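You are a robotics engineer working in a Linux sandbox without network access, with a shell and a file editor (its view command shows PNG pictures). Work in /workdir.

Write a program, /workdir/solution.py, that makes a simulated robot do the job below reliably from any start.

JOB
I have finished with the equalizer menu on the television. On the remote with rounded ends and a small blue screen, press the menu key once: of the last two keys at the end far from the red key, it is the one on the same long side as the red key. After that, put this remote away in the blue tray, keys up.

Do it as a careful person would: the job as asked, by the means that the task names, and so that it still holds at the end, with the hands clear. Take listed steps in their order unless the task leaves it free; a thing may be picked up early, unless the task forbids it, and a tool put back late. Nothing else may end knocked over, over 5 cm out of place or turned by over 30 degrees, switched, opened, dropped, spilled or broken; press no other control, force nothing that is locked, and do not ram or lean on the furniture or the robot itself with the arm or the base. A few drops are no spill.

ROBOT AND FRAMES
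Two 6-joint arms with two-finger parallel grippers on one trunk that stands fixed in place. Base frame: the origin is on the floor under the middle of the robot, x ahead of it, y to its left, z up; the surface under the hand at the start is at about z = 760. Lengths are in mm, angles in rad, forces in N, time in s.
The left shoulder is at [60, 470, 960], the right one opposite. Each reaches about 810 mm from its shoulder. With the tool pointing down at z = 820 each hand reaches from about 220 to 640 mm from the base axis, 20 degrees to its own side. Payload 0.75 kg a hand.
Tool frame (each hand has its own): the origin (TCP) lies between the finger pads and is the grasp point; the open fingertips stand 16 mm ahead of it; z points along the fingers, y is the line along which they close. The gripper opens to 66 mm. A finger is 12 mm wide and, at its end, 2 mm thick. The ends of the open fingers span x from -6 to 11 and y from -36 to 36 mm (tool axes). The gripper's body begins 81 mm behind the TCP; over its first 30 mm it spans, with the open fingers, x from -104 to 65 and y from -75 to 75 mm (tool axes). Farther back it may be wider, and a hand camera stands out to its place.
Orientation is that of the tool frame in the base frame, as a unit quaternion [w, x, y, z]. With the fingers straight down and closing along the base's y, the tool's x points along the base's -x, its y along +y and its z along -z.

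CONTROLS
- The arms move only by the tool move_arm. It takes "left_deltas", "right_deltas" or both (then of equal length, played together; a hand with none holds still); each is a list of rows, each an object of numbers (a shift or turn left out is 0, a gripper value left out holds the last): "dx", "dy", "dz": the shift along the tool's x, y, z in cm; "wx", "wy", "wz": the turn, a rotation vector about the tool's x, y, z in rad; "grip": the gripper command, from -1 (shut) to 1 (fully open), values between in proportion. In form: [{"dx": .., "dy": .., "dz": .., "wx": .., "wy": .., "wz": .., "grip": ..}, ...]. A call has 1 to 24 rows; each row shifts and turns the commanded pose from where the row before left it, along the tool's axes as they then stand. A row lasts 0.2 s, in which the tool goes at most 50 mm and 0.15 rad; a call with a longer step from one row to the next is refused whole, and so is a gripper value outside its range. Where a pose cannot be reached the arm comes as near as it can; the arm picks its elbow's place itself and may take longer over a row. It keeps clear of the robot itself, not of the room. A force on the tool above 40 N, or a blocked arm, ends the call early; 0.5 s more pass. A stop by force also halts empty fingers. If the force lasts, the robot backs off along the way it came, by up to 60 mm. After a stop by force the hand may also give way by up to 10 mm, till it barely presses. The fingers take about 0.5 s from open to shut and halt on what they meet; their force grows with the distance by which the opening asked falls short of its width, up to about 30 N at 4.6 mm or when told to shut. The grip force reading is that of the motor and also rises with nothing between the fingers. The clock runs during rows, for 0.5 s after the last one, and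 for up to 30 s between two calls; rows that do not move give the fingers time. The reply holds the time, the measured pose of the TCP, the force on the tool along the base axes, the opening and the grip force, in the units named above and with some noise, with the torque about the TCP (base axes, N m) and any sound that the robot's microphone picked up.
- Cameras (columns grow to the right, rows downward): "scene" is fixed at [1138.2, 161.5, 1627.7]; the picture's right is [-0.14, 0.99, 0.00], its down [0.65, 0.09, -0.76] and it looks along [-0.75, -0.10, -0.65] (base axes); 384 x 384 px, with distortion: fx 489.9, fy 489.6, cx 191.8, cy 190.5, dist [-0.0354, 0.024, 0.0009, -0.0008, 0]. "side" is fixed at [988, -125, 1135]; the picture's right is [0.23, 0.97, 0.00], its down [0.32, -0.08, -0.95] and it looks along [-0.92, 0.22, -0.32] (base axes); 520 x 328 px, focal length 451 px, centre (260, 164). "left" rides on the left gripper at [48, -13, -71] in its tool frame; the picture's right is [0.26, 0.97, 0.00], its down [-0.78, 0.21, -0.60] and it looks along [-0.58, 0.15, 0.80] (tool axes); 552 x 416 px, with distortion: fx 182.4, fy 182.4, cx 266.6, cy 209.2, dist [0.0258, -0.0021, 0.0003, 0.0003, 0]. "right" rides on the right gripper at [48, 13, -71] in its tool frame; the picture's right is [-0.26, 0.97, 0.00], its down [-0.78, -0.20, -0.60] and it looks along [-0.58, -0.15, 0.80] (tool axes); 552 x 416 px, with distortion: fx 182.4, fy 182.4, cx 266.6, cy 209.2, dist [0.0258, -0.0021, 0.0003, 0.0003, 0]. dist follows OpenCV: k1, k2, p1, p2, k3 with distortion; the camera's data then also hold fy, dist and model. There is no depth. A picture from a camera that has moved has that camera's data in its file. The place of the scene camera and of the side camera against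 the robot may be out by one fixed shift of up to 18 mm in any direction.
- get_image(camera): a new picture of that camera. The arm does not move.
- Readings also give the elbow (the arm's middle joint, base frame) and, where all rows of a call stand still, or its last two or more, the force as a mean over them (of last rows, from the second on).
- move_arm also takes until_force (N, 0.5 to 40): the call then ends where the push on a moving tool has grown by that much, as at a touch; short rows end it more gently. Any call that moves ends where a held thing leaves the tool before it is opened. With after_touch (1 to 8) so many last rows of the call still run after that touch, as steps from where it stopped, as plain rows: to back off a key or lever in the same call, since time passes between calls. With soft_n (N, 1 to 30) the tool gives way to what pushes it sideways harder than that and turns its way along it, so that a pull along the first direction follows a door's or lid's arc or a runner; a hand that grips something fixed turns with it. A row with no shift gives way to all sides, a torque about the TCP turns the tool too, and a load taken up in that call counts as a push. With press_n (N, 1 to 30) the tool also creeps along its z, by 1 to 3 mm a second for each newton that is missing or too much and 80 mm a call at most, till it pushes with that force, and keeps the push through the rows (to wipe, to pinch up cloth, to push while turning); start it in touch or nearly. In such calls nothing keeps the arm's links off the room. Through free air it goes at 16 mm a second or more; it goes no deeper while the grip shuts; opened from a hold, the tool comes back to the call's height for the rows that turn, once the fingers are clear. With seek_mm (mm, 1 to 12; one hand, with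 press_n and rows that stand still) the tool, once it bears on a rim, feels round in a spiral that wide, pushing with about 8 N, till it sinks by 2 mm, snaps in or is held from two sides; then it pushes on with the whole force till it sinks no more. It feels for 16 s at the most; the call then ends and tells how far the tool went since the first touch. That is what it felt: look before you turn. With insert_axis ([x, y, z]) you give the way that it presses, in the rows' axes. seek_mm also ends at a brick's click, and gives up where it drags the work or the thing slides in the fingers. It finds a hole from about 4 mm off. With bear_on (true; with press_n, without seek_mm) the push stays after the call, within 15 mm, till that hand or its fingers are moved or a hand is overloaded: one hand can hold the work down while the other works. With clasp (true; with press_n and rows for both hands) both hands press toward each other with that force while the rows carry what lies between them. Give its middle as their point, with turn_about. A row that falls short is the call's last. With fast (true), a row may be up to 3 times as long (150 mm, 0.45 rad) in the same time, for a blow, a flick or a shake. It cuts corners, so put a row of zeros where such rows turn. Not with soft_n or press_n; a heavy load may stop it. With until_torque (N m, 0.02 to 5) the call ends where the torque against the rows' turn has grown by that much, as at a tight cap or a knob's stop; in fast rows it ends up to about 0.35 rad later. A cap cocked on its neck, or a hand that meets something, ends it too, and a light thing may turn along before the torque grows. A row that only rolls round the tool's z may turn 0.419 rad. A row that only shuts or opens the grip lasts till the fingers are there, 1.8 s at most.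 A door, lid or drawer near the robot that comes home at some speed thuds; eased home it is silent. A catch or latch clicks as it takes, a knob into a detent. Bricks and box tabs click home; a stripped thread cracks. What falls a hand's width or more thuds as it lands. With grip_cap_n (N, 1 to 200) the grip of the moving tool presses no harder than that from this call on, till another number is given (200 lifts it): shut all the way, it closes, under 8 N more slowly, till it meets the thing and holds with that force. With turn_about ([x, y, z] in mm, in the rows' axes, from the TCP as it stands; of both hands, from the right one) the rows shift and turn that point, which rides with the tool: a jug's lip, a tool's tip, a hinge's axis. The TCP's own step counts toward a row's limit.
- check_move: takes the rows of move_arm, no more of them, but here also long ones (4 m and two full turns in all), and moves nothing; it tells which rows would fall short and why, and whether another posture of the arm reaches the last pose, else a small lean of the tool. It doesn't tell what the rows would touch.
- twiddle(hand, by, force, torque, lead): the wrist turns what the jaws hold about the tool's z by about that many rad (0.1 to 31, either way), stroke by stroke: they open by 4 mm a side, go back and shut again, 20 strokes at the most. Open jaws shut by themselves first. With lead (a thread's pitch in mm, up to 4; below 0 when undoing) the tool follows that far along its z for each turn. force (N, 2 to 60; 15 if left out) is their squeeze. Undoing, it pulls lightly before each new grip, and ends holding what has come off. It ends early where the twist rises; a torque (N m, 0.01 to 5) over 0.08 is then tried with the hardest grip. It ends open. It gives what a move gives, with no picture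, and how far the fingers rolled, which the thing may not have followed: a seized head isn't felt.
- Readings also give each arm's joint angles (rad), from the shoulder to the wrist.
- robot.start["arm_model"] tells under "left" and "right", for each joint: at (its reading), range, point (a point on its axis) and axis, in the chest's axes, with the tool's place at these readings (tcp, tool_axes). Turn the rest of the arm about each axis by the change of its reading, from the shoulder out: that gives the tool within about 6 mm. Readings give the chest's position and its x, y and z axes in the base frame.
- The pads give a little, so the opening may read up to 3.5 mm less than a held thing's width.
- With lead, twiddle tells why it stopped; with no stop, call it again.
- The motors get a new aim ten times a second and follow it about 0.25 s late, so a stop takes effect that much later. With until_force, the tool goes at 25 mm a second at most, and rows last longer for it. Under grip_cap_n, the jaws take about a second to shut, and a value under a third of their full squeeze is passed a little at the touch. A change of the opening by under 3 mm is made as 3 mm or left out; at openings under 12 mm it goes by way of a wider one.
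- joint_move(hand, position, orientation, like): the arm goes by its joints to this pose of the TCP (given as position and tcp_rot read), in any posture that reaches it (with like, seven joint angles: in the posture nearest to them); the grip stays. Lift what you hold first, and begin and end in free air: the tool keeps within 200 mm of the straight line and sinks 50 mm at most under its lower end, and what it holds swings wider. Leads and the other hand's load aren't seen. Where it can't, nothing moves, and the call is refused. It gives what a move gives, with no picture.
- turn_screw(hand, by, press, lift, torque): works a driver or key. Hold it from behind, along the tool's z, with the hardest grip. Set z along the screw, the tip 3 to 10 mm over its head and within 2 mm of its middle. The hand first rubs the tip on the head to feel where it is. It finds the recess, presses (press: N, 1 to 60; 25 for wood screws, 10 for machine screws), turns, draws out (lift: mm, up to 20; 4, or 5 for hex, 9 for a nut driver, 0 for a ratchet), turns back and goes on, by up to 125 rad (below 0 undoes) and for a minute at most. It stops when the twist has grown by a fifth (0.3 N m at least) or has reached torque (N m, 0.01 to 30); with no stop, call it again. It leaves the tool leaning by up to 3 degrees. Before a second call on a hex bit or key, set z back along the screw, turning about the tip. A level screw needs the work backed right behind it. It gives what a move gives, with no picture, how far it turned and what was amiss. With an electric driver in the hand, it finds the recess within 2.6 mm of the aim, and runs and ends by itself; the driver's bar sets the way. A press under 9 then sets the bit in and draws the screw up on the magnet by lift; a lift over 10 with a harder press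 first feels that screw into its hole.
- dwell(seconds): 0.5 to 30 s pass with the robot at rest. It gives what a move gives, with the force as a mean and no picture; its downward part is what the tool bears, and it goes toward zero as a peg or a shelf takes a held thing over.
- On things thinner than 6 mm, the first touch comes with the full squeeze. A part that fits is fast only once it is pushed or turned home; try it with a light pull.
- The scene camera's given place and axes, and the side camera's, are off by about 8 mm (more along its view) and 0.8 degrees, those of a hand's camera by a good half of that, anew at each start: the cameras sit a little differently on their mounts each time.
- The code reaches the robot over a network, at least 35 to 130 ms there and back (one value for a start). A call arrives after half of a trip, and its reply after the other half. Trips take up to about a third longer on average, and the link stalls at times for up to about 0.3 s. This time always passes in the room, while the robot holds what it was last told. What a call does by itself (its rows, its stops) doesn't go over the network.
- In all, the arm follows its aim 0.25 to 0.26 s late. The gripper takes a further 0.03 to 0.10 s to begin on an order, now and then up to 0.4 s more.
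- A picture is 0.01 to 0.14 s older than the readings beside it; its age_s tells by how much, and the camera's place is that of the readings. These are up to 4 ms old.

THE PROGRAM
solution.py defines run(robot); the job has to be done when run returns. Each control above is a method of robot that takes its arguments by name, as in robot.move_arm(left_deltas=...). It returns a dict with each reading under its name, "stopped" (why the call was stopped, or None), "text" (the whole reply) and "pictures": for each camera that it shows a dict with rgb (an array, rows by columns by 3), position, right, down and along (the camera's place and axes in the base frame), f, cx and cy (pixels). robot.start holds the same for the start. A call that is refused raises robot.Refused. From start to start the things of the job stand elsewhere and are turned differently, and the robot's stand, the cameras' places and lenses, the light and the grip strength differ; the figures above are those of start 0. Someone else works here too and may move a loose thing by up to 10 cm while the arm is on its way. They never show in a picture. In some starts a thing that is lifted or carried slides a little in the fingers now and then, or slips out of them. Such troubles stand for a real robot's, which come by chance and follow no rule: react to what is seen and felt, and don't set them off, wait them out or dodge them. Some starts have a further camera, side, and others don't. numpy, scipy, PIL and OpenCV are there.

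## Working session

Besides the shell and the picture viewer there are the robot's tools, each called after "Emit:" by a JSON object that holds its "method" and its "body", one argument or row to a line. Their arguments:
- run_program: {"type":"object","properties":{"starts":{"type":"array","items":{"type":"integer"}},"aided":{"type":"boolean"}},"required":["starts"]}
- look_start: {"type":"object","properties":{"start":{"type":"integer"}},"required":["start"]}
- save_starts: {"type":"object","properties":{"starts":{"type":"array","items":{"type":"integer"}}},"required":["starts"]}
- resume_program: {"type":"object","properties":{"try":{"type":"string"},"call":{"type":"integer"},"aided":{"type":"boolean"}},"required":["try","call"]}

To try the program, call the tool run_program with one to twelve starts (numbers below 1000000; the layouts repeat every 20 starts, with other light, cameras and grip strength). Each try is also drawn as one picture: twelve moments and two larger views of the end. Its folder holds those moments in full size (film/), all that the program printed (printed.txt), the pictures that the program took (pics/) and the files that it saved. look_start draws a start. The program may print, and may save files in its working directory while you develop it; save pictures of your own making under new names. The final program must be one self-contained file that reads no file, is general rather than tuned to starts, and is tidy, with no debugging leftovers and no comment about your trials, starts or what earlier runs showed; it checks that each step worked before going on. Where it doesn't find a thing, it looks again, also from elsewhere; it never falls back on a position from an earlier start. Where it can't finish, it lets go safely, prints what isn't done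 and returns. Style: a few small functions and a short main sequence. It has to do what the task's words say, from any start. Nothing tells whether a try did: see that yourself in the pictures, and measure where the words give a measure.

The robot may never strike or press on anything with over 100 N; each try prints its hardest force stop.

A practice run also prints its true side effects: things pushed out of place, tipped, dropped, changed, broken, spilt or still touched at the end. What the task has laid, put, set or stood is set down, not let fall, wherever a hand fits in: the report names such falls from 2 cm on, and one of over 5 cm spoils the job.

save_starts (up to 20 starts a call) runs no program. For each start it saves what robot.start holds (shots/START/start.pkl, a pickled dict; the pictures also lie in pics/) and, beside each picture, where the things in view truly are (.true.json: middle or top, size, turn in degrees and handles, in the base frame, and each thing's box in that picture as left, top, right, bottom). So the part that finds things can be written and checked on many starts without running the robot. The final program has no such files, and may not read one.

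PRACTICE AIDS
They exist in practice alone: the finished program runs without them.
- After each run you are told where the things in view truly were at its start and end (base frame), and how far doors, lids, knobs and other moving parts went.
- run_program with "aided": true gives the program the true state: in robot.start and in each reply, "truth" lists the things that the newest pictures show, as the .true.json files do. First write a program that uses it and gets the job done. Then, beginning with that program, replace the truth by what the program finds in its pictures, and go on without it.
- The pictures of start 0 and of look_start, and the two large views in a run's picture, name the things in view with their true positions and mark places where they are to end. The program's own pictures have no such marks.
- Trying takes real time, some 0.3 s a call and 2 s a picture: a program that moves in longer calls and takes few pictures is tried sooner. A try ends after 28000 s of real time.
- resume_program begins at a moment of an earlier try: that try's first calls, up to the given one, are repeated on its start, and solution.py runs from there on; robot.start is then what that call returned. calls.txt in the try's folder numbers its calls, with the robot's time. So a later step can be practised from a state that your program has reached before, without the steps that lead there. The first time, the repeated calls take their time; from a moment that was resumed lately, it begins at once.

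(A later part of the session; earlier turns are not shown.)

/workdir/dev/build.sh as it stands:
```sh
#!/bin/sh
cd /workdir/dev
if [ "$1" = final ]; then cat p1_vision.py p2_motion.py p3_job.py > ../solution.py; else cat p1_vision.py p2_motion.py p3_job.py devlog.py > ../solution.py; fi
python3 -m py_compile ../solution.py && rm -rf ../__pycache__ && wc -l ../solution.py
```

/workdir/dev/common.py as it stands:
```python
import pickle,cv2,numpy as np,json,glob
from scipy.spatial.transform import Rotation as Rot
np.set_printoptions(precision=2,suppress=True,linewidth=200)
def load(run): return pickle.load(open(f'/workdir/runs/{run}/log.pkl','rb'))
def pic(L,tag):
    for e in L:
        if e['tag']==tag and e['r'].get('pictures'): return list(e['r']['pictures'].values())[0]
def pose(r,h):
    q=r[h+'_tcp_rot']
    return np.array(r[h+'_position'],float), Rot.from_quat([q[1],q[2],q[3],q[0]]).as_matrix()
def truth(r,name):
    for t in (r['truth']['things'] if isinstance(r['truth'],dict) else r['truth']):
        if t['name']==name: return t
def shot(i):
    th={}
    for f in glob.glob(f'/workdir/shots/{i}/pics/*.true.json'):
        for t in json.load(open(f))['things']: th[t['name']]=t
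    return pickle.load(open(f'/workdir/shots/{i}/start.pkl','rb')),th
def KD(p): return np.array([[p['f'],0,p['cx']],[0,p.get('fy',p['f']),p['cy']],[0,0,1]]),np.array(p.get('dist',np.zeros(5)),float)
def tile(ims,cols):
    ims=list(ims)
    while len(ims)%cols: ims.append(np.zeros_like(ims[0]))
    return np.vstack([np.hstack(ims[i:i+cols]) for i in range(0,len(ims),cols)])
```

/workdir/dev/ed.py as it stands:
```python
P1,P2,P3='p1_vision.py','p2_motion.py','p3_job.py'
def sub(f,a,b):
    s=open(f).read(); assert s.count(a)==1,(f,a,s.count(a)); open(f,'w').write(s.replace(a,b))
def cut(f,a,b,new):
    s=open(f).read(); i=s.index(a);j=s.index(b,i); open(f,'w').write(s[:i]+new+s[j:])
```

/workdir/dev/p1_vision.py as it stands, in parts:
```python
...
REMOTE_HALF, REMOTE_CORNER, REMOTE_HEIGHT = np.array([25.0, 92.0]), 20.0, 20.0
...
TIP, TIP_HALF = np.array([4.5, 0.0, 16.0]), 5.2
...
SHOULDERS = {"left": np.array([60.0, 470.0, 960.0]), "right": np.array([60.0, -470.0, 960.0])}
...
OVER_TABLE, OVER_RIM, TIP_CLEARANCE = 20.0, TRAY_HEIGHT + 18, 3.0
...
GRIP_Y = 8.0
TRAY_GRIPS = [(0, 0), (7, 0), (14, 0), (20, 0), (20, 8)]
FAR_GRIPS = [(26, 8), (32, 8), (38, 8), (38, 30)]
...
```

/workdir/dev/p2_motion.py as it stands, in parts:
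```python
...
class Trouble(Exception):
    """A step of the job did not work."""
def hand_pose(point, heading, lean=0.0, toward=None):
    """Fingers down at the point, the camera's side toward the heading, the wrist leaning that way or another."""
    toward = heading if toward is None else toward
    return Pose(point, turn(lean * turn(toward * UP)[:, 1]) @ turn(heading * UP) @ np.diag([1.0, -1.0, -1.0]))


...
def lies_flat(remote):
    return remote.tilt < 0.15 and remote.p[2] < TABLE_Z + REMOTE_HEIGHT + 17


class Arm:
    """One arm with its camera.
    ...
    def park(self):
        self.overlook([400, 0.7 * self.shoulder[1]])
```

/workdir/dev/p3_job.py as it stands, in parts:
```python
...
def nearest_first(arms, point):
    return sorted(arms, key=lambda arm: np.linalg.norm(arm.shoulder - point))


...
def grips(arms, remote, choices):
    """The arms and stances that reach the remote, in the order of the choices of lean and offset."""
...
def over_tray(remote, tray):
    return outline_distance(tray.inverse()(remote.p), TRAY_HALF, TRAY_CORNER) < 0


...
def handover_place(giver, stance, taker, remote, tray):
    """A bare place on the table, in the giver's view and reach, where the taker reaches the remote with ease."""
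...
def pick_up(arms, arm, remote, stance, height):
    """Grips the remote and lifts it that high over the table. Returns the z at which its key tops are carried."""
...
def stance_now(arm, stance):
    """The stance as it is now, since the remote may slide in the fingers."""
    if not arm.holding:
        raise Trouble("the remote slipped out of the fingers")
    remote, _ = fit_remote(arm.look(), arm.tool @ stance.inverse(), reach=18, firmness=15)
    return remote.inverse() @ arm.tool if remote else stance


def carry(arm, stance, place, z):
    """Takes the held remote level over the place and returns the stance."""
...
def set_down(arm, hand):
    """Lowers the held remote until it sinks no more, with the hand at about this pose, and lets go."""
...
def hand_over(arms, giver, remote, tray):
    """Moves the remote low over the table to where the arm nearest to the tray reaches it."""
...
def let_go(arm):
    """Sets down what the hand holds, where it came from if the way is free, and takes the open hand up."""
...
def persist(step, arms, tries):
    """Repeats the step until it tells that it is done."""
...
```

```bash
cd /workdir && cat dev/p2_motion.py && cat dev/p3_job.py
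```

```text
# ---------------------------------------------------------------- arms

class Trouble(Exception):
    """A step of the job did not work."""


def hand_pose(point, heading, lean=0.0, toward=None):
    """Fingers down at the point, the camera's side toward the heading, the wrist leaning that way or another."""
    toward = heading if toward is None else toward
    return Pose(point, turn(lean * turn(toward * UP)[:, 1]) @ turn(heading * UP) @ np.diag([1.0, -1.0, -1.0]))


def backed_off(hand, by):
    return hand.shifted(-by * hand.R[:, 2])


def lies_flat(remote):
    return remote.tilt < 0.15 and remote.p[2] < TABLE_Z + REMOTE_HEIGHT + 17


class Arm:
    """One arm with its camera.

    The aim is the commanded pose, which the soft joints trail. The skew turns the tool as it is
    read into the tool as it is, and the offset does the same for the camera's place on the hand.
    """

    def __init__(self, robot, side):
        self.robot, self.side, self.shoulder = robot, side, SHOULDERS[side]
        self.skew, self.offset, self.offset_quality = np.eye(3), np.zeros(3), -np.inf
        self.note(robot.start)
        self.aim, self.picked_at = self.reading, None
        self.mount = self.reading.inverse() @ camera_pose(robot.start["pictures"][side])

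    @property
    def tool(self):
        return Pose(self.reading.p, self.skew @ self.reading.R)

    @property
    def holding(self):
        return abs(self.opening - 2 * REMOTE_HALF[0]) < 8

    def note(self, reply):
        w, *xyz = reply[self.side + "_tcp_rot"]
        self.reading = Pose(reply[self.side + "_position"], Rotation.from_quat([*xyz, w]).as_matrix())
        self.opening, self.reply = reply[self.side + "_opening"], reply

    def look(self):
        picture = self.robot.get_image(camera=self.side)["pictures"][self.side]
        self.reading = camera_pose(picture) @ self.mount.inverse()
        if self.offset_quality < 0.9 and self.opening > OPEN:
            offset, quality = camera_offset(View(picture), self.reading, self.opening)
            if quality > self.offset_quality:
                self.offset, self.offset_quality = offset, quality
        self.view = View(picture, self.tool @ self.mount.shifted(self.offset))
        self.view.mask_fingers(self.tool, self.opening)
        return self.view

    def level_by(self, thing):
        """Corrects the skew, the newest view and the thing's pose in it, given that the thing stands level."""
        correction = turn(np.cross(thing.R[:, 2], UP))
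        about_tool = Pose(self.reading.p - correction @ self.reading.p, correction)
        self.skew, self.view.camera = correction @ self.skew, about_tool @ self.view.camera
        return about_tool @ thing

    def see_remote(self, guess=None):
        """The remote's pose in a new picture, or None."""
        view = self.look()
        remote = guess and fit_remote(view, guess)[0] or search_remote(view)
        return self.level_by(remote) if remote and lies_flat(remote) else remote

    def see_tray(self, guess=None):
        """The tray's pose in a new picture, or None."""
        tray = search_tray(self.look(), guess)
        return tray and self.level_by(tray)

    def homeward(self, hand):
        return bearing(self.shoulder - hand(WRIST))

    def roll(self, hand):
        return wrapped(bearing(hand.R[:, 0]) - self.homeward(hand))

    def reaches(self, hand, spare=0):
        wrists = [backed_off(hand, gap)(WRIST) for gap in (0, HOVER)]
        stretch = np.linalg.norm(wrists - self.shoulder, axis=1).max()
        return stretch < REACH + spare and abs(self.roll(hand)) < MOST_ROLL + spare / 60

    def rows(self, goal, step):
        """Rows that take the aim to the goal, turning the way that the wrist can roll."""
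        start, end = self.aim, Pose(goal.p, self.skew.T @ goal.R)
        swing = self.roll(end) - self.roll(start) + wrapped(self.homeward(end) - self.homeward(start))
        rest = turn_vector(turn(-swing * UP) @ end.R @ start.R.T)
        count = int(max(np.linalg.norm(end.p - start.p) / step, (abs(swing) + np.linalg.norm(rest)) / 0.13)) + 1
        rows = []
        for share in np.arange(1, count + 1) / count:
            pose = Pose(start.p + share * (end.p - start.p), turn(share * swing * UP) @ turn(share * rest) @ start.R)
            local, self.aim = self.aim.inverse() @ pose, pose
            rows.append(dict(zip(ROW_KEYS, np.r_[local.p / 10, turn_vector(local.R)].tolist())))
        return rows

    def shift_rows(self, by, step):
        return self.rows(Pose(self.aim.p + by, self.skew @ self.aim.R), step)

    def call(self, rows, **options):
        """Plays the rows and tells why they were stopped, or None."""
        self.note(self.robot.move_arm(**{self.side + "_deltas": rows}, **options))
        if self.reply["stopped"]:
            self.aim = self.reading
        return self.reply["stopped"]

    def play(self, rows):
        for first in range(0, len(rows), 24):
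            if reason := self.call(rows[first:first + 24]):
                raise Trouble(reason)

    def move(self, goal, step=35):
        self.play(self.rows(goal, step))

    def shift(self, by, step=35):
        self.play(self.shift_rows(by, step))

    def steer(self, goal):
        """Moves to the goal and makes up for the sag until the readings show at least its height."""
        for _ in range(4):
            self.move(Pose([*goal.p[:2], self.aim.p[2] + max(goal.p[2] - self.tool.p[2], 0)], goal.R), 25)
            if self.tool.p[2] > goal.p[2] - 4:
                return
        raise Trouble("the hand does not come up")

    def grip(self, value):
        self.call([{"grip": value}])

    def feel_down(self, by):
        """Goes down until the tool meets something."""
        aim = self.aim
        if self.call(self.shift_rows(-min(by, 115) * UP, 5), until_force=TOUCH_FORCE):
            self.aim = Pose([*aim.p[:2], self.reading.p[2]], aim.R)

    def tap(self, gap):
        """Pushes briefly on what lies that far ahead, and tells whether it clicked."""
        line = gap / np.linalg.norm(gap)
        self.call(self.shift_rows(gap + PRESS_DEPTH * line, 4) + [{"dz": 0.0}] + self.shift_rows(-90 * line, 46))
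        return "click" in self.reply["text"]

    def withdraw(self):
        """Lets go and backs off along the fingers. Shut fingers open only up there, where they touch nothing."""
        if 10 < self.opening < OPEN:
            self.grip(1.0)
        if self.aim.p[2] < CLEAR_Z - 1:
            self.shift(self.tool.R[:, 2] * (CLEAR_Z - self.aim.p[2]) / self.tool.R[2, 2])
        if self.opening < OPEN:
            self.grip(1.0)

    def travel(self, goal):
        self.withdraw()
        self.move(goal)

    def overlook(self, spot):
        """Takes the open hand high up to where its camera shows the spot, or as near as it easily gets."""
        x = np.clip(spot[0] - 70, 280, 430)
        room = np.sqrt(470 ** 2 - (x - self.shoulder[0]) ** 2)
        goal = hand_pose([x, np.clip(spot[1], self.shoulder[1] - room, self.shoulder[1] + room), 1010], np.pi)
        if np.linalg.norm(goal.p - self.aim.p) > 1:
            self.travel(goal)

    def park(self):
        self.overlook([400, 0.7 * self.shoulder[1]])


# ---------------------------------------------------------------- finding

def take_turn(arms, arm):
    for other in arms:
        if other is not arm:
            other.park()


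def nearest_first(arms, point):
    return sorted(arms, key=lambda arm: np.linalg.norm(arm.shoulder - point))


def scene_view(arms):
    return View(arms[0].robot.get_image(camera="scene")["pictures"]["scene"])


def lookouts(arms, spots):
    """Takes a hand above each spot in turn, and then all over the table."""
    for spot in [*spots, *SURVEY]:
        arm = nearest_first(arms, spot)[0]
        take_turn(arms, arm)
        arm.overlook(spot)
        yield arm


def find_remote(arms):
    """The remote's pose and the arm whose camera shows it."""
    for arm in sorted(arms, key=lambda arm: arm.tool.p[2]):
        if remote := arm.see_remote():
            return remote, arm
    for arm in lookouts(arms, [guess.p for guess in remote_candidates(scene_view(arms))]):
        if remote := arm.see_remote():
            return remote, arm
    raise Trouble("the remote is nowhere to be seen with its keys up")


def scene_tray(arms, guess=None):
    """The tray as the scene camera shows it, slid along the line of sight onto the table, or None."""
    view = scene_view(arms)
    if tray := search_tray(view, guess):
        sight = tray.p - view.camera.p
        return level(*(view.camera.p + sight * (TABLE_Z - view.camera.p[2]) / sight[2]), tray.yaw)
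    return None


def find_tray(arms):
    """Roughly where the tray stands."""
    if tray := scene_tray(arms):
        return tray
    for arm in lookouts(arms, []):
        if tray := arm.see_tray():
            return tray
    raise Trouble("the blue tray is nowhere to be seen")


def measure_tray(arms, arm, guess):
    """The tray's pose as this arm sees it from above."""
    take_turn(arms, arm)
    arm.overlook(guess.p)
    tray = arm.see_tray(guess)
    if not tray:
        raise Trouble("the tray is no longer where it was")
    return tray


def lies_in_tray(remote, view):
    around = remote(outline(REMOTE_HALF + 8, REMOTE_CORNER + 8) - (REMOTE_HEIGHT - 10) * UP)
    return lies_flat(remote) and view.sample(view.blue, around).sum() > 4 * view.sample(view.table, around).sum() + 4


# ---------------------------------------------------------------- planning
# A stance is the hand's pose in the remote's frame.

def press_stance(arms, remote):
    """The arm and the most upright stance with the shut fingertips on the menu key and the other keys in view."""
    key = remote(MENU_KEY)
    for lean, arm, heading in itertools.product(np.radians([0, 8, 16, 24, 32]), nearest_first(arms, key),
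                                                np.radians([45, 90, 0])):
        hand = hand_pose(MENU_KEY, heading, lean, bearing(arm.shoulder - key) - remote.yaw)
        lowest = TIP - [TIP_HALF * np.clip(5 * hand.R[2, 0], -0.7, 0.7), 0, 0]
        stance = hand.shifted(-hand.R @ lowest)
        if arm.reaches(remote @ stance):
            return arm, stance
    raise Trouble("the menu key is out of reach")


def grip_stance(end, degrees, along):
    """The fingers on the long sides, leaning toward one end and gripping that far along toward it."""
    lean = np.radians(degrees)
    hand = hand_pose([0, GRIP_Y + end * along, TIP_CLEARANCE - REMOTE_HEIGHT + TIP_HALF * np.sin(lean)], end * np.pi / 2, lean)
    return hand.shifted(-hand.R @ TIP)


def grips(arms, remote, choices):
    """The arms and stances that reach the remote, in the order of the choices of lean and offset."""
    for choice, arm in itertools.product(choices, arms):
        stances = [grip_stance(end, *choice) for end in (1, -1)]
        for stance in sorted(stances, key=lambda stance: abs(arm.roll(remote @ stance))):
            if arm.reaches(remote @ stance) and arm.reaches(level(*remote.p, remote.yaw) @ stance):
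                yield arm, stance


def place_in_tray(arm, stance, remote, tray):
    """The pose in the middle of the tray to which the arm can bring the remote with the least turn, or None."""
    places = [tray @ level(0, 0, TRAY_FLOOR + REMOTE_HEIGHT, yaw) for yaw in (0, np.pi)]
    places.sort(key=lambda place: abs(wrapped(place.yaw - remote.yaw)))
    return next((place for place in places if arm.reaches(place @ stance)), None)


def way_in(arm, stance, remote, place):
    """The spots over which the remote goes to its place: if it is far, first onto the tray's middle line."""
    along = place.inverse()(remote.p)[1]
    for length in (150, 120, 90):
        gate = place.shifted(np.copysign(length, along) * place.R[:, 1])
        if abs(along) > length and arm.reaches(gate @ stance, spare=10):
            return [gate, place]
    return [place]


def over_tray(remote, tray):
    return outline_distance(tray.inverse()(remote.p), TRAY_HALF, TRAY_CORNER) < 0


def room_around(blocked, points):
    """A function that gives the gap between the blocked points and the gripped remote at given places."""
    step = points[1, 0, 0] - points[0, 0, 0]
    patches, _ = label(blocked)
    room = step * distance_transform_edt(~blocked | (np.bincount(patches.ravel())[patches] * step ** 2 < 200))
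    spine = np.outer(span(REMOTE_HALF[1] - 24, 17), [0, 1, 0])
    girth = np.where(np.abs(spine[:, 1]) < 1, REMOTE_HALF[0] + 20, REMOTE_HALF[0] + 2)

    def gap(middles, yaw):
        cells = (middles[:, None] + spine @ turn(yaw * UP).T - points[0, 0])[..., :2] / step
        return (map_coordinates(room, cells.transpose(2, 0, 1), order=1) - girth).min(1)

    return gap


def handover_place(giver, stance, taker, remote, tray):
    """A bare place on the table, in the giver's view and reach, where the taker reaches the remote with ease."""
    points = grid(np.arange(100, 700, 3.0), span(450, 3.0), TABLE_Z)
    others = outline_distance(remote.inverse()(points), REMOTE_HALF, REMOTE_CORNER) > 16
    gap_to_things = room_around((giver.view.sample(giver.view.table, points) < 0.6) & others, points)
    gap_to_tray = room_around(outline_distance(tray.inverse()(points), TRAY_HALF, TRAY_CORNER) < 0, points)
    middles = grid(np.arange(200, 520, 6.0), span(240, 6.0), TABLE_Z + REMOTE_HEIGHT).reshape(-1, 3)
    least_gap = min(gap_to_tray(remote.p[None], remote.yaw)[0] - 2, 15)
    best = (np.inf, None)
    for swing in np.radians(span(90, 7.5)):
        yaw = remote.yaw + swing

        def stretch(arm, stance):
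            return np.linalg.norm(middles + turn(yaw * UP) @ stance(WRIST) - arm.shoulder, axis=1)

        far = np.min([stretch(taker, grip_stance(end, *TRAY_GRIPS[-1])) for end in (1, -1)], axis=0) - REACH
        gap, tray_gap = gap_to_things(middles, yaw), gap_to_tray(middles, yaw)
        cost = (np.maximum(far, -40) + 3 * np.maximum(far, -12) - 2 * np.minimum(gap, 18) - 2 * np.minimum(tray_gap, 30)
                + 0.05 * np.linalg.norm(middles - remote.p, axis=1) + 10 * abs(swing))
        allowed = (gap > 6) & (tray_gap > 12) & (stretch(giver, stance) < REACH - 5)
        for share in (0.2, 0.4, 0.6, 0.8):
            allowed &= gap_to_tray(remote.p + share * (middles - remote.p), remote.yaw + share * swing) > least_gap
        index = np.where(allowed, cost, np.inf).argmin()
        place = level(*middles[index], yaw)
        if allowed[index] and cost[index] < best[0] and abs(giver.roll(place @ stance)) < MOST_ROLL:
            best = (cost[index], place)
    if best[1] is None:
        raise Trouble("there is no bare place where both arms reach the remote")
    return best[1]


# ---------------------------------------------------------------- steps

def hover(arms, arm, remote, stance):
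    """Brings the open hand above its stance and returns the remote's pose as seen from there."""
    take_turn(arms, arm)
    arm.travel(backed_off(remote @ stance, HOVER))
    seen = arm.see_remote(remote)
    if not seen or not arm.reaches(seen @ stance, spare=15):
        raise Trouble("the remote is no longer where it was")
    return seen


def close_in(arm, remote, stance, last_gap, within):
    """Lowers the hand to the last gap short of its stance, looking at each step, and returns the remote's pose.

    It only ever goes down, so that the joints' friction holds it back by the same amount throughout.
    """
    arm.move(backed_off(remote @ stance, 65))
    for _ in range(8):
        seen = arm.see_remote(remote)
        if not seen or np.linalg.norm(seen.p - remote.p) > 15:
            raise Trouble("the remote is no longer where it was")
        remote = seen
        *aside, ahead = ((remote @ stance).inverse() @ arm.tool).p
        if -ahead < last_gap + 3:
            if np.all(np.abs(aside) < within):
                return remote
            break
        arm.shift(backed_off(remote @ stance, max(-0.63 * ahead, last_gap)).p - arm.tool.p)
    raise Trouble("the hand did not line up with the remote")


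def press_menu_key(arms):
    remote, _ = find_remote(arms)
    arm, stance = press_stance(arms, remote)
    remote = hover(arms, arm, remote, stance)
    arm.grip(-1.0)
    remote = close_in(arm, remote, stance, 10, within=(3, 3))
    was_lit = screen_is_lit(arm.view, remote)
    if not arm.tap((remote @ stance).p - arm.tool.p):
        remote = arm.see_remote(remote) or remote
        if was_lit or not screen_is_lit(arm.view, remote):
            raise Trouble("the menu key did not click and the screen did not light up")
    return True


def pick_up(arms, arm, remote, stance, height):
    """Grips the remote and lifts it that high over the table. Returns the z at which its key tops are carried."""
    remote = close_in(arm, hover(arms, arm, remote, stance), stance, 19, within=(8, 4))
    arm.picked_at = hand = remote @ stance
    for _ in range(2):
        if arm.tool.p[2] > hand.p[2] + 2.5:
            arm.shift(hand.p - arm.tool.p, 12)
    if arm.tool.p[2] > hand.p[2] + 4:
        raise Trouble("the fingers did not get down beside the remote")
    arm.grip(-1.0)
    if not arm.holding:
        raise Trouble("the fingers did not close on the remote")
    z = height + (remote.p[2] if lies_flat(remote) else TABLE_Z + REMOTE_HEIGHT)
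    arm.steer(hand.shifted((z - remote.p[2]) * UP))
    return z


def stance_now(arm, stance):
    """The stance as it is now, since the remote may slide in the fingers."""
    if not arm.holding:
        raise Trouble("the remote slipped out of the fingers")
    remote, _ = fit_remote(arm.look(), arm.tool @ stance.inverse(), reach=18, firmness=15)
    return remote.inverse() @ arm.tool if remote else stance


def carry(arm, stance, place, z):
    """Takes the held remote level over the place and returns the stance."""
    stance = stance_now(arm, stance)
    held = arm.tool @ stance.inverse()
    if held.tilt > 0.09 or held.p[2] < z - 8:
        arm.steer(level(*held.p[:2], z, held.yaw) @ stance)
    arm.steer(level(*place.p[:2], z, place.yaw) @ stance)
    return stance


def set_down(arm, hand):
    """Lowers the held remote until it sinks no more, with the hand at about this pose, and lets go."""
    arm.move(Pose([*hand.p[:2], arm.aim.p[2] - SLACK], hand.R), 15)
    for _ in range(5):
        height = arm.tool.p[2]
        arm.feel_down(max(height - hand.p[2], 0) + 28)
        if not arm.holding:
            raise Trouble("the remote slipped out of the fingers")
        if arm.tool.p[2] > height - 2:
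            break
    if arm.tool.p[2] > hand.p[2] + 20:
        raise Trouble("something is under the remote")
    arm.withdraw()


def carry_to_tray(arms, arm, remote, stance, guess):
    """Lays the remote in the tray, coming in over an end. The scene camera shows whether the tray is moved meanwhile."""
    tray = measure_tray(arms, arm, guess)
    before = scene_tray(arms, guess)
    z = pick_up(arms, arm, remote, stance, OVER_RIM)
    for _ in range(3):
        held = arm.tool @ stance.inverse()
        place = place_in_tray(arm, stance, held, tray)
        if not place:
            break
        for spot in way_in(arm, stance, held, place):
            stance = carry(arm, stance, spot, z)
        now = before and scene_tray(arms, before)
        if not now or np.linalg.norm(now.p - before.p) < 10:
            return set_down(arm, place @ stance_now(arm, stance))
        tray, before = tray @ before.inverse() @ now, now
    raise Trouble("the hand does not get over the tray")


def hand_over(arms, giver, remote, tray):
    """Moves the remote low over the table to where the arm nearest to the tray reaches it."""
    take_turn(arms, giver)
    giver.overlook([400, 0])
    tray = giver.see_tray(tray) or tray
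    remote = fit_remote(giver.view, remote, reach=18)[0] or remote
    for _, stance in grips([giver], remote, TRAY_GRIPS + FAR_GRIPS):
        place = handover_place(giver, stance, nearest_first(arms, tray.p)[0], remote, tray)
        z = pick_up(arms, giver, remote, stance, OVER_TABLE if lies_flat(remote) and not over_tray(remote, tray) else OVER_RIM)
        stance = carry(giver, stance, place, z)
        return set_down(giver, place @ stance_now(giver, stance))
    raise Trouble("the remote is out of reach")


def put_away(arms):
    """Takes the remote to the tray or a part of the way, and tells whether it has been laid in it.

    A remote that fell into the tray is taken up again and laid down in its middle.
    """
    for arm in arms:
        arm.withdraw()
    remote, _ = find_remote(arms)
    tray = find_tray(arms)
    for arm, stance in grips(arms, remote, TRAY_GRIPS):
        if place_in_tray(arm, stance, remote, tray):
            carry_to_tray(arms, arm, remote, stance, tray)
            remote, witness = find_remote(arms)
            return lies_in_tray(remote, witness.view)
    for giver, _ in grips(arms, remote, TRAY_GRIPS + FAR_GRIPS):
        hand_over(arms, giver, remote, tray)
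        return False
    raise Trouble("the remote is out of reach")


def let_go(arm):
    """Sets down what the hand holds, where it came from if the way is free, and takes the open hand up."""
    if arm.holding:
        with contextlib.suppress(Trouble):
            above = arm.picked_at.shifted(OVER_RIM * UP)
            arm.steer(Pose([*arm.tool.p[:2], above.p[2]], arm.tool.R))
            arm.steer(above)
        set_down(arm, Pose([*arm.tool.p[:2], arm.picked_at.p[2]], arm.tool.R))
    arm.withdraw()


def persist(step, arms, tries):
    """Repeats the step until it tells that it is done."""
    for _ in range(tries):
        try:
            if step(arms):
                return True
        except (Trouble, arms[0].robot.Refused) as trouble:
            print("Trying again:", trouble)
            for arm in arms:
                with contextlib.suppress(Trouble):
                    let_go(arm)
    return False


def run(robot):
    arms = [Arm(robot, side) for side in SHOULDERS]
    if not persist(press_menu_key, arms, 6):
        print("Not done: the menu key is not pressed and the remote is not put away.")
    elif not persist(put_away, arms, 14):
        print("Not done: the menu key is pressed, but the remote does not lie in the tray.")
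    else:
        print("Done: the menu key is pressed once and the remote lies in the tray.")
```

```bash
cd /workdir && ls; ls -d */ | head; cat dev/calls.py; cat dev/ed.py; cat dev/devlog.py; cat dev/sm.py
```

```text
dev
pics
runs
shots
solution.py
start0
dev/
pics/
runs/
shots/
start0/
from common import *
import sys
L=load(sys.argv[1]);a=int(sys.argv[2]) if len(sys.argv)>2 else 0;b=int(sys.argv[3]) if len(sys.argv)>3 else 9999
np.set_printoptions(precision=1,suppress=True,linewidth=250)
for e in L[max(a,1):b]:
    r=e['r']
    if 'data' in e: print('   #',e['tag'],e['data']);continue
    st='>'.join(e['stack'][1:-1][-3:])
    if e['call']=='get_image': print(e['tag'],'img',e['kw']['camera'],st);continue
    h=e['hand'] or ('left' if 'left_deltas' in e['kw'] else 'right')
    if h+'_position' not in r: print(e['tag'],e['call'],r.get('text'));continue
    p,R=pose(r,h);kw={k:v for k,v in e['kw'].items() if 'deltas' not in k}
    print(e['tag'],h[0],st,'t',r['t'],p,'lag',p-e['cmd'][0] if e['cmd'] else '','F',np.array(r[h+'_contact_force']),'op',r[h+'_opening'],r[h+'_grip_force'],kw or '',r['stopped'] or '',*[l for l in r['text'].split('\n') if 'ound' in l or 'hear' in l])
P1,P2,P3='p1_vision.py','p2_motion.py','p3_job.py'
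def sub(f,a,b):
    s=open(f).read(); assert s.count(a)==1,(f,a,s.count(a)); open(f,'w').write(s.replace(a,b))
def cut(f,a,b,new):
    s=open(f).read(); i=s.index(a);j=s.index(b,i); open(f,'w').write(s[:i]+new+s[j:])


# ---- development only
import pickle as _pickle, sys as _sys, traceback as _tb
_LOG = []; _ARMS = {}; _TV = True
def log(tag, **data):
    _LOG.append(dict(tag=tag, data=data, r={}))
class _Proxy:
    def __init__(self, robot):
        self._robot = robot; self.start = robot.start; self.Refused = robot.Refused
        _LOG.append(dict(tag='start', r=robot.start))
    def __getattr__(self, name):
        fn = getattr(self._robot, name)
        def call(**kw):
            f = _sys._getframe(1); stack = []; arm = None
            while f and f.f_code.co_name != '_dev_run':
                stack.append(f.f_code.co_name)
                if arm is None and isinstance(f.f_locals.get('self'), Arm): arm = f.f_locals['self']
                f = f.f_back
            if arm: _ARMS[arm.side] = arm
            aim = (arm.aim.p.copy(), arm.aim.R.copy()) if arm else None
            r = fn(**kw)
            _LOG.append(dict(tag=str(len(_LOG)), call=name, kw=kw, stack=stack[::-1], r=r, hand=arm and arm.side, cmd=aim,
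                             skew=arm and arm.skew.copy(), offset=arm and arm.offset.copy(), opening=arm and arm.opening))
            return r
        return call
_real_place = handover_place
def handover_place(*a):
    p = _real_place(*a); log('place', p=p.p.round(), yaw=round(np.degrees(p.yaw)), tray=a[4].p.round(), src=a[3].p.round()); return p
_real_stance = stance_now
def stance_now(arm, stance):
    s = _real_stance(arm, stance); d = s @ stance.inverse()
    log('stance', shift=(s.p - stance.p).round(1), turn=np.degrees(turn_vector(d.R)).round(1), lost=s is stance); return s
_real_hover = hover
def hover(arms, arm, remote, stance):
    s = _real_hover(arms, arm, remote, stance); log('hover', jump=(s.p - remote.p).round(), yaw=round(np.degrees(s.yaw - remote.yaw))); return s
_real_tray = scene_tray
def scene_tray(*a):
    t = _real_tray(*a); log('scene', p=t and t.p[:2].round()); return t
_real_run = run
def _dev_run(robot):
    try:
        proxy = _Proxy(robot); _real_run(proxy)
        if _TV:
            arm = _ARMS['right']; arm.travel(hand_pose([380, -260, 1040], np.pi + 0.15, 0.6)); proxy.get_image(camera='right')
    finally: _pickle.dump(_LOG, open('log.pkl', 'wb'))
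run = _dev_run
from common import *
import sys,os,re
np.set_printoptions(precision=1,suppress=True,linewidth=250)
for d in sorted(glob.glob(f'/workdir/runs/{sys.argv[1]}_start*'),key=lambda d:int(d.split('start')[-1])):
    run=os.path.basename(d);L=load(run);out=[];sc=[]
    for i,e in enumerate(L):
        if e['tag']=='stance' and (e['data']['lost'] or np.abs(e['data']['shift']).max()>4 or np.abs(e['data']['turn']).max()>3.5): out.append(f"{i}:stance{e['data']['shift']}{e['data']['turn']}{'LOST' if e['data']['lost'] else ''}")
        if e['tag']=='hover' and np.abs(e['data']['jump']).max()>20: out.append(f"{i}:jump{e['data']['jump']}{e['data']['yaw']}")
        if e['tag']=='scene': sc.append(e['data']['p'])
        if e.get('call')=='move_arm':
            if e['r']['stopped'] and 'until_force' not in e['kw']: out.append(f"{i}:STOP {e['stack'][-4]} {e['r']['stopped'][:50]}")
            h=re.findall(r'heard.*',e['r']['text'])
            if h: out.append(f"{i}:{e['stack'][-2]} {h[0][:30]}")
    ok=[p for p in sc if p is not None]
    print(run,'scene drift',np.ptp(ok,axis=0) if ok else None,'none',len(sc)-len(ok),' | '.join(out))
```

```bash
cd /workdir/dev && python3 calls.py 011_start101 | cut -c1-190; ls ../runs | tail -30
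```

```text
1 img left press_menu_key>find_remote>see_remote
2 img right press_menu_key>find_remote>see_remote
3 l travel>move>play t 4.6 [ 330.9  327.1 1006.5] lag [ 0.9 -1.9 -3.5] F [12.  -6.9  2.6] op 66.0 0.1  
4 r travel>move>play t 7.4 [ 339.6 -118.5  916.4] lag [2.  1.4 7.7] F [2.9 1.3 5.1] op 66.0 0.1  
5 img right hover>hover>see_remote
   # hover {'jump': array([ 3.,  1., -1.]), 'yaw': -1}
7 r persist>press_menu_key>grip t 9.0 [ 339.4 -118.3  915.5] lag [1.8 1.6 6.8] F [2.  0.5 4.8] op 0.0 23.1  
8 r close_in>move>play t 10.0 [ 341.2 -116.8  871.1] lag [1.7 1.8 8.3] F [1.3 2.2 4.7] op 0.0 22.6  
9 img right press_menu_key>close_in>see_remote
10 r close_in>shift>play t 11.1 [ 340.4 -118.3  844. ] lag [3.2 2.2 8.2] F [2.1 2.3 5.5] op 0.0 22.9  
11 img right press_menu_key>close_in>see_remote
12 r close_in>shift>play t 12.3 [ 340.2 -118.7  826.6] lag [4.3 2.1 7.7] F [2.5 2.5 5. ] op 0.0 23.1  
13 img right press_menu_key>close_in>see_remote
14 r close_in>shift>play t 13.5 [ 339.7 -117.9  815.6] lag [4.5 2.8 7.3] F [2.6 2.4 5.1] op 0.0 23.0  
15 img right press_menu_key>close_in>see_remote
16 r close_in>shift>play t 14.7 [ 338.9 -118.3  809. ] lag [4.1 3.2 7.3] F [2.2 2.8 5.3] op 0.0 23.1  
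17 img right press_menu_key>close_in>see_remote
18 r persist>press_menu_key>tap t 17.2 [ 329.7 -120.8  861.3] lag [ -1.9  -2.1 -13.1] F [ 0.2 -2.  -6.9] op 0.0 22.6   heard: click
19 r withdraw>shift>play t 18.2 [ 330.9 -118.7  906.9] lag [ -1.3  -0.6 -13.1] F [ 0.2 -0.6 -7.9] op 0.0 23.1  
20 r put_away>withdraw>grip t 19.5 [ 330.3 -118.1  908.4] lag [ -1.9   0.  -11.6] F [ 2.5  5.  -6.5] op 65.8 0.1  
21 img right put_away>find_remote>see_remote
22 img scene find_tray>scene_tray>scene_tray
   # scene {'p': array([387., 175.])}
24 r travel>move>play t 24.5 [ 332.3 -326.3 1006.9] lag [ 2.3  2.7 -3.1] F [11.1  6.2  2.2] op 65.8 0.0  
25 l travel>move>play t 26.1 [ 316.1  177.3 1012.7] lag [-1.4  2.2  2.7] F [-8.6 11.8 -5.6] op 66.0 0.1  
26 img left carry_to_tray>measure_tray>see_tray
27 img scene carry_to_tray>scene_tray>scene_tray
   # scene {'p': array([388., 175.])}
29 l travel>move>play t 31.2 [335.3 -13.3 892.7] lag [1.6 3.5 3.3] F [-9.9 15.9 -0.1] op 66.0 0.1  
30 img left hover>hover>see_remote
   # hover {'jump': array([ -5., -10.,   0.]), 'yaw': 1}
32 l close_in>move>play t 32.6 [330.6 -34.2 849.1] lag [0.9 3.4 3.3] F [-9.5 17.9  2.1] op 66.0 0.1  
33 img left pick_up>close_in>see_remote
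34 l close_in>shift>play t 33.8 [330.9 -42.3 825.1] lag [0.8 2.6 3.5] F [-8.9 16.6  2.1] op 66.0 0.1  
35 img left pick_up>close_in>see_remote
36 l close_in>shift>play t 35.0 [331.5 -45.6 809.1] lag [0.9 2.7 3.1] F [-8.7 17.2  3.4] op 66.0 0.1  
37 img left pick_up>close_in>see_remote
38 l close_in>shift>play t 36.2 [333.1 -47.9 801.6] lag [2.2 2.7 3.4] F [-9.2 17.7  2.8] op 66.0 0.0  
39 img left pick_up>close_in>see_remote
40 l pick_up>shift>play t 37.5 [332.5 -52.1 782.5] lag [1.8 2.9 2.6] F [-8.  18.2  3.2] op 66.0 0.1  
41 l carry_to_tray>pick_up>grip t 39.1 [333.4 -53.7 782.9] lag [2.7 1.3 3. ] F [-2.7  8.9  4.1] op 49.4 28.9  
42 l steer>move>play t 40.3 [330.7 -47.4 818.4] lag [ -1.4   6.5 -29.5] F [  2.5   0.1 -10.2] op 49.4 29.3  
43 l steer>move>play t 41.3 [330.8 -47.8 850.9] lag [ -1.3   6.1 -29.5] F [  1.5  -1.5 -10.6] op 49.4 29.3  
44 img left carry_to_tray>stance_now>stance_now
   # stance {'shift': array([ 0.4, -1.3, -0.2]), 'turn': array([ 0.8,  0.2, -0.3]), 'lost': False}
46 l steer>move>play t 44.3 [382.4 178.9 862.8] lag [ -2.   -0.6 -12.2] F [ 13.6 -11.3  -5.4] op 49.4 28.7  
47 img scene carry_to_tray>scene_tray>scene_tray
   # scene {'p': array([387., 175.])}
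49 img left carry_to_tray>stance_now>stance_now
   # stance {'shift': array([-0.1, -0.1,  0.1]), 'turn': array([ 0.1, -0.1,  0.1]), 'lost': False}
51 l set_down>move>play t 46.7 [385.6 177.8 852.5] lag [ 1.3 -1.7  5.5] F [ 0.9 -0.4  4.6] op 49.4 28.4  
52 l carry_to_tray>set_down>feel_down t 50.5 [386.7 176.  786.3] lag [ 2.4 -3.5 38. ] F [-1.2  0.6 -1.4] op 49.4 28.7 {'until_force': 6.5} stopped in row 16 (left hand): the force on the too
53 l carry_to_tray>set_down>feel_down t 51.8 [386.8 175.6 786.3] lag [ 2.5 -3.9 32.5] F [-1.8  1.6 -1.5] op 49.4 28.6 {'until_force': 6.5} stopped in row 3 (left hand): the force on the tool
54 l set_down>withdraw>grip t 52.8 [387.  176.4 786.1] lag [ 2.7 -3.1 -0.2] F [ 5.5 -4.  -0.5] op 66.0 0.0  
55 l withdraw>shift>play t 54.2 [382.6 211.4 906.7] lag [ -1.9  -1.1 -13.3] F [-0.1 -1.7 -8.1] op 66.0 0.0  
56 img left put_away>find_remote>see_remote
57 r move>play t 57.0 [ 381.9 -260.  1032.5] lag [ 1.9  0.  -7.5] F [10.5  7.9  3.7] op 65.8 0.0  
58 img right 
010_start13
010_start14
010_start16
010_start19
010_start5
011_start101
011_start102
011_start103
011_start104
011_start107
011_start108
011_start109
011_start115
011_start116
011_start118
012_start1
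012_start11
012_start12
012_start14
012_start7
012_start9
013_start1
013_start11
013_start12
013_start5
013_start7
013_start9
014_start12
014_start7
014_start9
```

```bash
cd /workdir/dev && cp p1_vision.py p1_vision.bak && cp p2_motion.py p2_motion.bak && cp p3_job.py p3_job.bak && ./build.sh final && awk 'length>120{print FILENAME": "FNR": "length": "$0}' p1_vision.py p2_motion.py p3_job.py; python3 - <<'E'
import ast,re
s=open('/workdir/solution.py').read()
t=ast.parse(s)
names=[]
for n in ast.walk(t):
    if isinstance(n,(ast.FunctionDef,ast.ClassDef)): names.append(n.name)
for n in t.body:
    if isinstance(n,ast.Assign):
        for x in ast.walk(n.targets[0]):
            if isinstance(x,ast.Name): names.append(x.id)
    if isinstance(n,(ast.Import,ast.ImportFrom)):
        names+= [a.asname or a.name for a in n.names]
for n in names:
    c=len(re.findall(r'\b'+n+r'\b',s))
    if c<2: print('unused',n)
print(sorted([(n.end_lineno-n.lineno+1,n.name) for n in ast.walk(t) if isinstance(n,ast.FunctionDef)])[-12:])
E
```

```text
914 ../solution.py
p3_job.py: 92: 127:     hand = hand_pose([0, GRIP_Y + end * along, TIP_CLEARANCE - REMOTE_HEIGHT + TIP_HALF * np.sin(lean)], end * np.pi / 2, lean)
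p3_job.py: 269: 121:     """Lays the remote in the tray, coming in over an end. The scene camera shows whether the tray is moved meanwhile."""
p3_job.py: 295: 127:         z = pick_up(arms, giver, remote, stance, OVER_TABLE if lies_flat(remote) and not over_tray(remote, tray) else OVER_RIM)
unused __call__
unused __matmul__
[(13, 'set_down'), (15, 'match_key_pattern'), (15, 'pick_up'), (16, 'camera_offset'), (17, 'carry_to_tray'), (18, 'close_in'), (18, 'label_middles'), (18, 'put_away'), (19, 'match_outline'), (22, 'fit_remote'), (23, 'fit_tray'), (29, 'handover_place')]
```

```bash
cd /workdir/dev && python3 - <<'E'
from ed import *
sub(P3,'''    hand = hand_pose([0, GRIP_Y + end * along, TIP_CLEARANCE - REMOTE_HEIGHT + TIP_HALF * np.sin(lean)], end * np.pi / 2, lean)
''','''    depth = REMOTE_HEIGHT - TIP_CLEARANCE - TIP_HALF * np.sin(lean)
    hand = hand_pose([0, GRIP_Y + end * along, -depth], end * np.pi / 2, lean)
''')
sub(P3,'''def place_in_tray(arm''','''def easiest_grip(arms, remote):
    for arm, stance in grips(arms, remote, TRAY_GRIPS + FAR_GRIPS):
        return arm, stance
    raise Trouble("the remote is out of reach")


def place_in_tray(arm''')
sub(P3,'''    """Lays the remote in the tray, coming in over an end. The scene camera shows whether the tray is moved meanwhile."""
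''','''    """Lays the remote in the tray. The scene camera shows whether the tray is moved meanwhile."""
''')
cut(P3,'''    for _, stance in grips([giver], remote''','''def put_away''','''    _, stance = easiest_grip([giver], remote)
    place = handover_place(giver, stance, nearest_first(arms, tray.p)[0], remote, tray)
    on_table = lies_flat(remote) and not over_tray(remote, tray)
    z = pick_up(arms, giver, remote, stance, OVER_TABLE if on_table else OVER_RIM)
    stance = carry(giver, stance, place, z)
    set_down(giver, place @ stance_now(giver, stance))


''')
cut(P3,'''    for giver, _ in grips(arms, remote, TRAY_GRIPS + FAR_GRIPS):''','''def let_go''','''    giver, _ = easiest_grip(arms, remote)
    hand_over(arms, giver, remote, tray)
    return False


def clear_hands(arms):
    for arm in arms:
        arm.park()
    return True


''')
s=open(P3).read(); i=s.index('def persist')
open(P3,'w').write(s[:i]+'''def persist(step, arms, tries):
    """Repeats the step until it tells that it is done, and lets go after each trouble."""
    troubles = (Trouble, arms[0].robot.Refused)
    for _ in range(tries):
        try:
            if step(arms):
                return True
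        except troubles as trouble:
            print("Trouble:", trouble)
            for arm in arms:
                with contextlib.suppress(*troubles):
                    let_go(arm)
    return False


def run(robot):
    arms = [Arm(robot, side) for side in SHOULDERS]
    pressed = persist(press_menu_key, arms, 6)
    laid = pressed and persist(put_away, arms, 14)
    clear = persist(clear_hands, arms, 2)
    for done, part in [(pressed, "press the menu key once"), (laid, "lay the remote in the tray, keys up"),
                       (clear, "take the hands away")]:
        print("Done:" if done else "Not done:", part)
''')
E
./build.sh; awk 'length>120{print FILENAME": "FNR": "length": "$0}' p1_vision.py p2_motion.py p3_job.py
```

```text
974 ../solution.py
```

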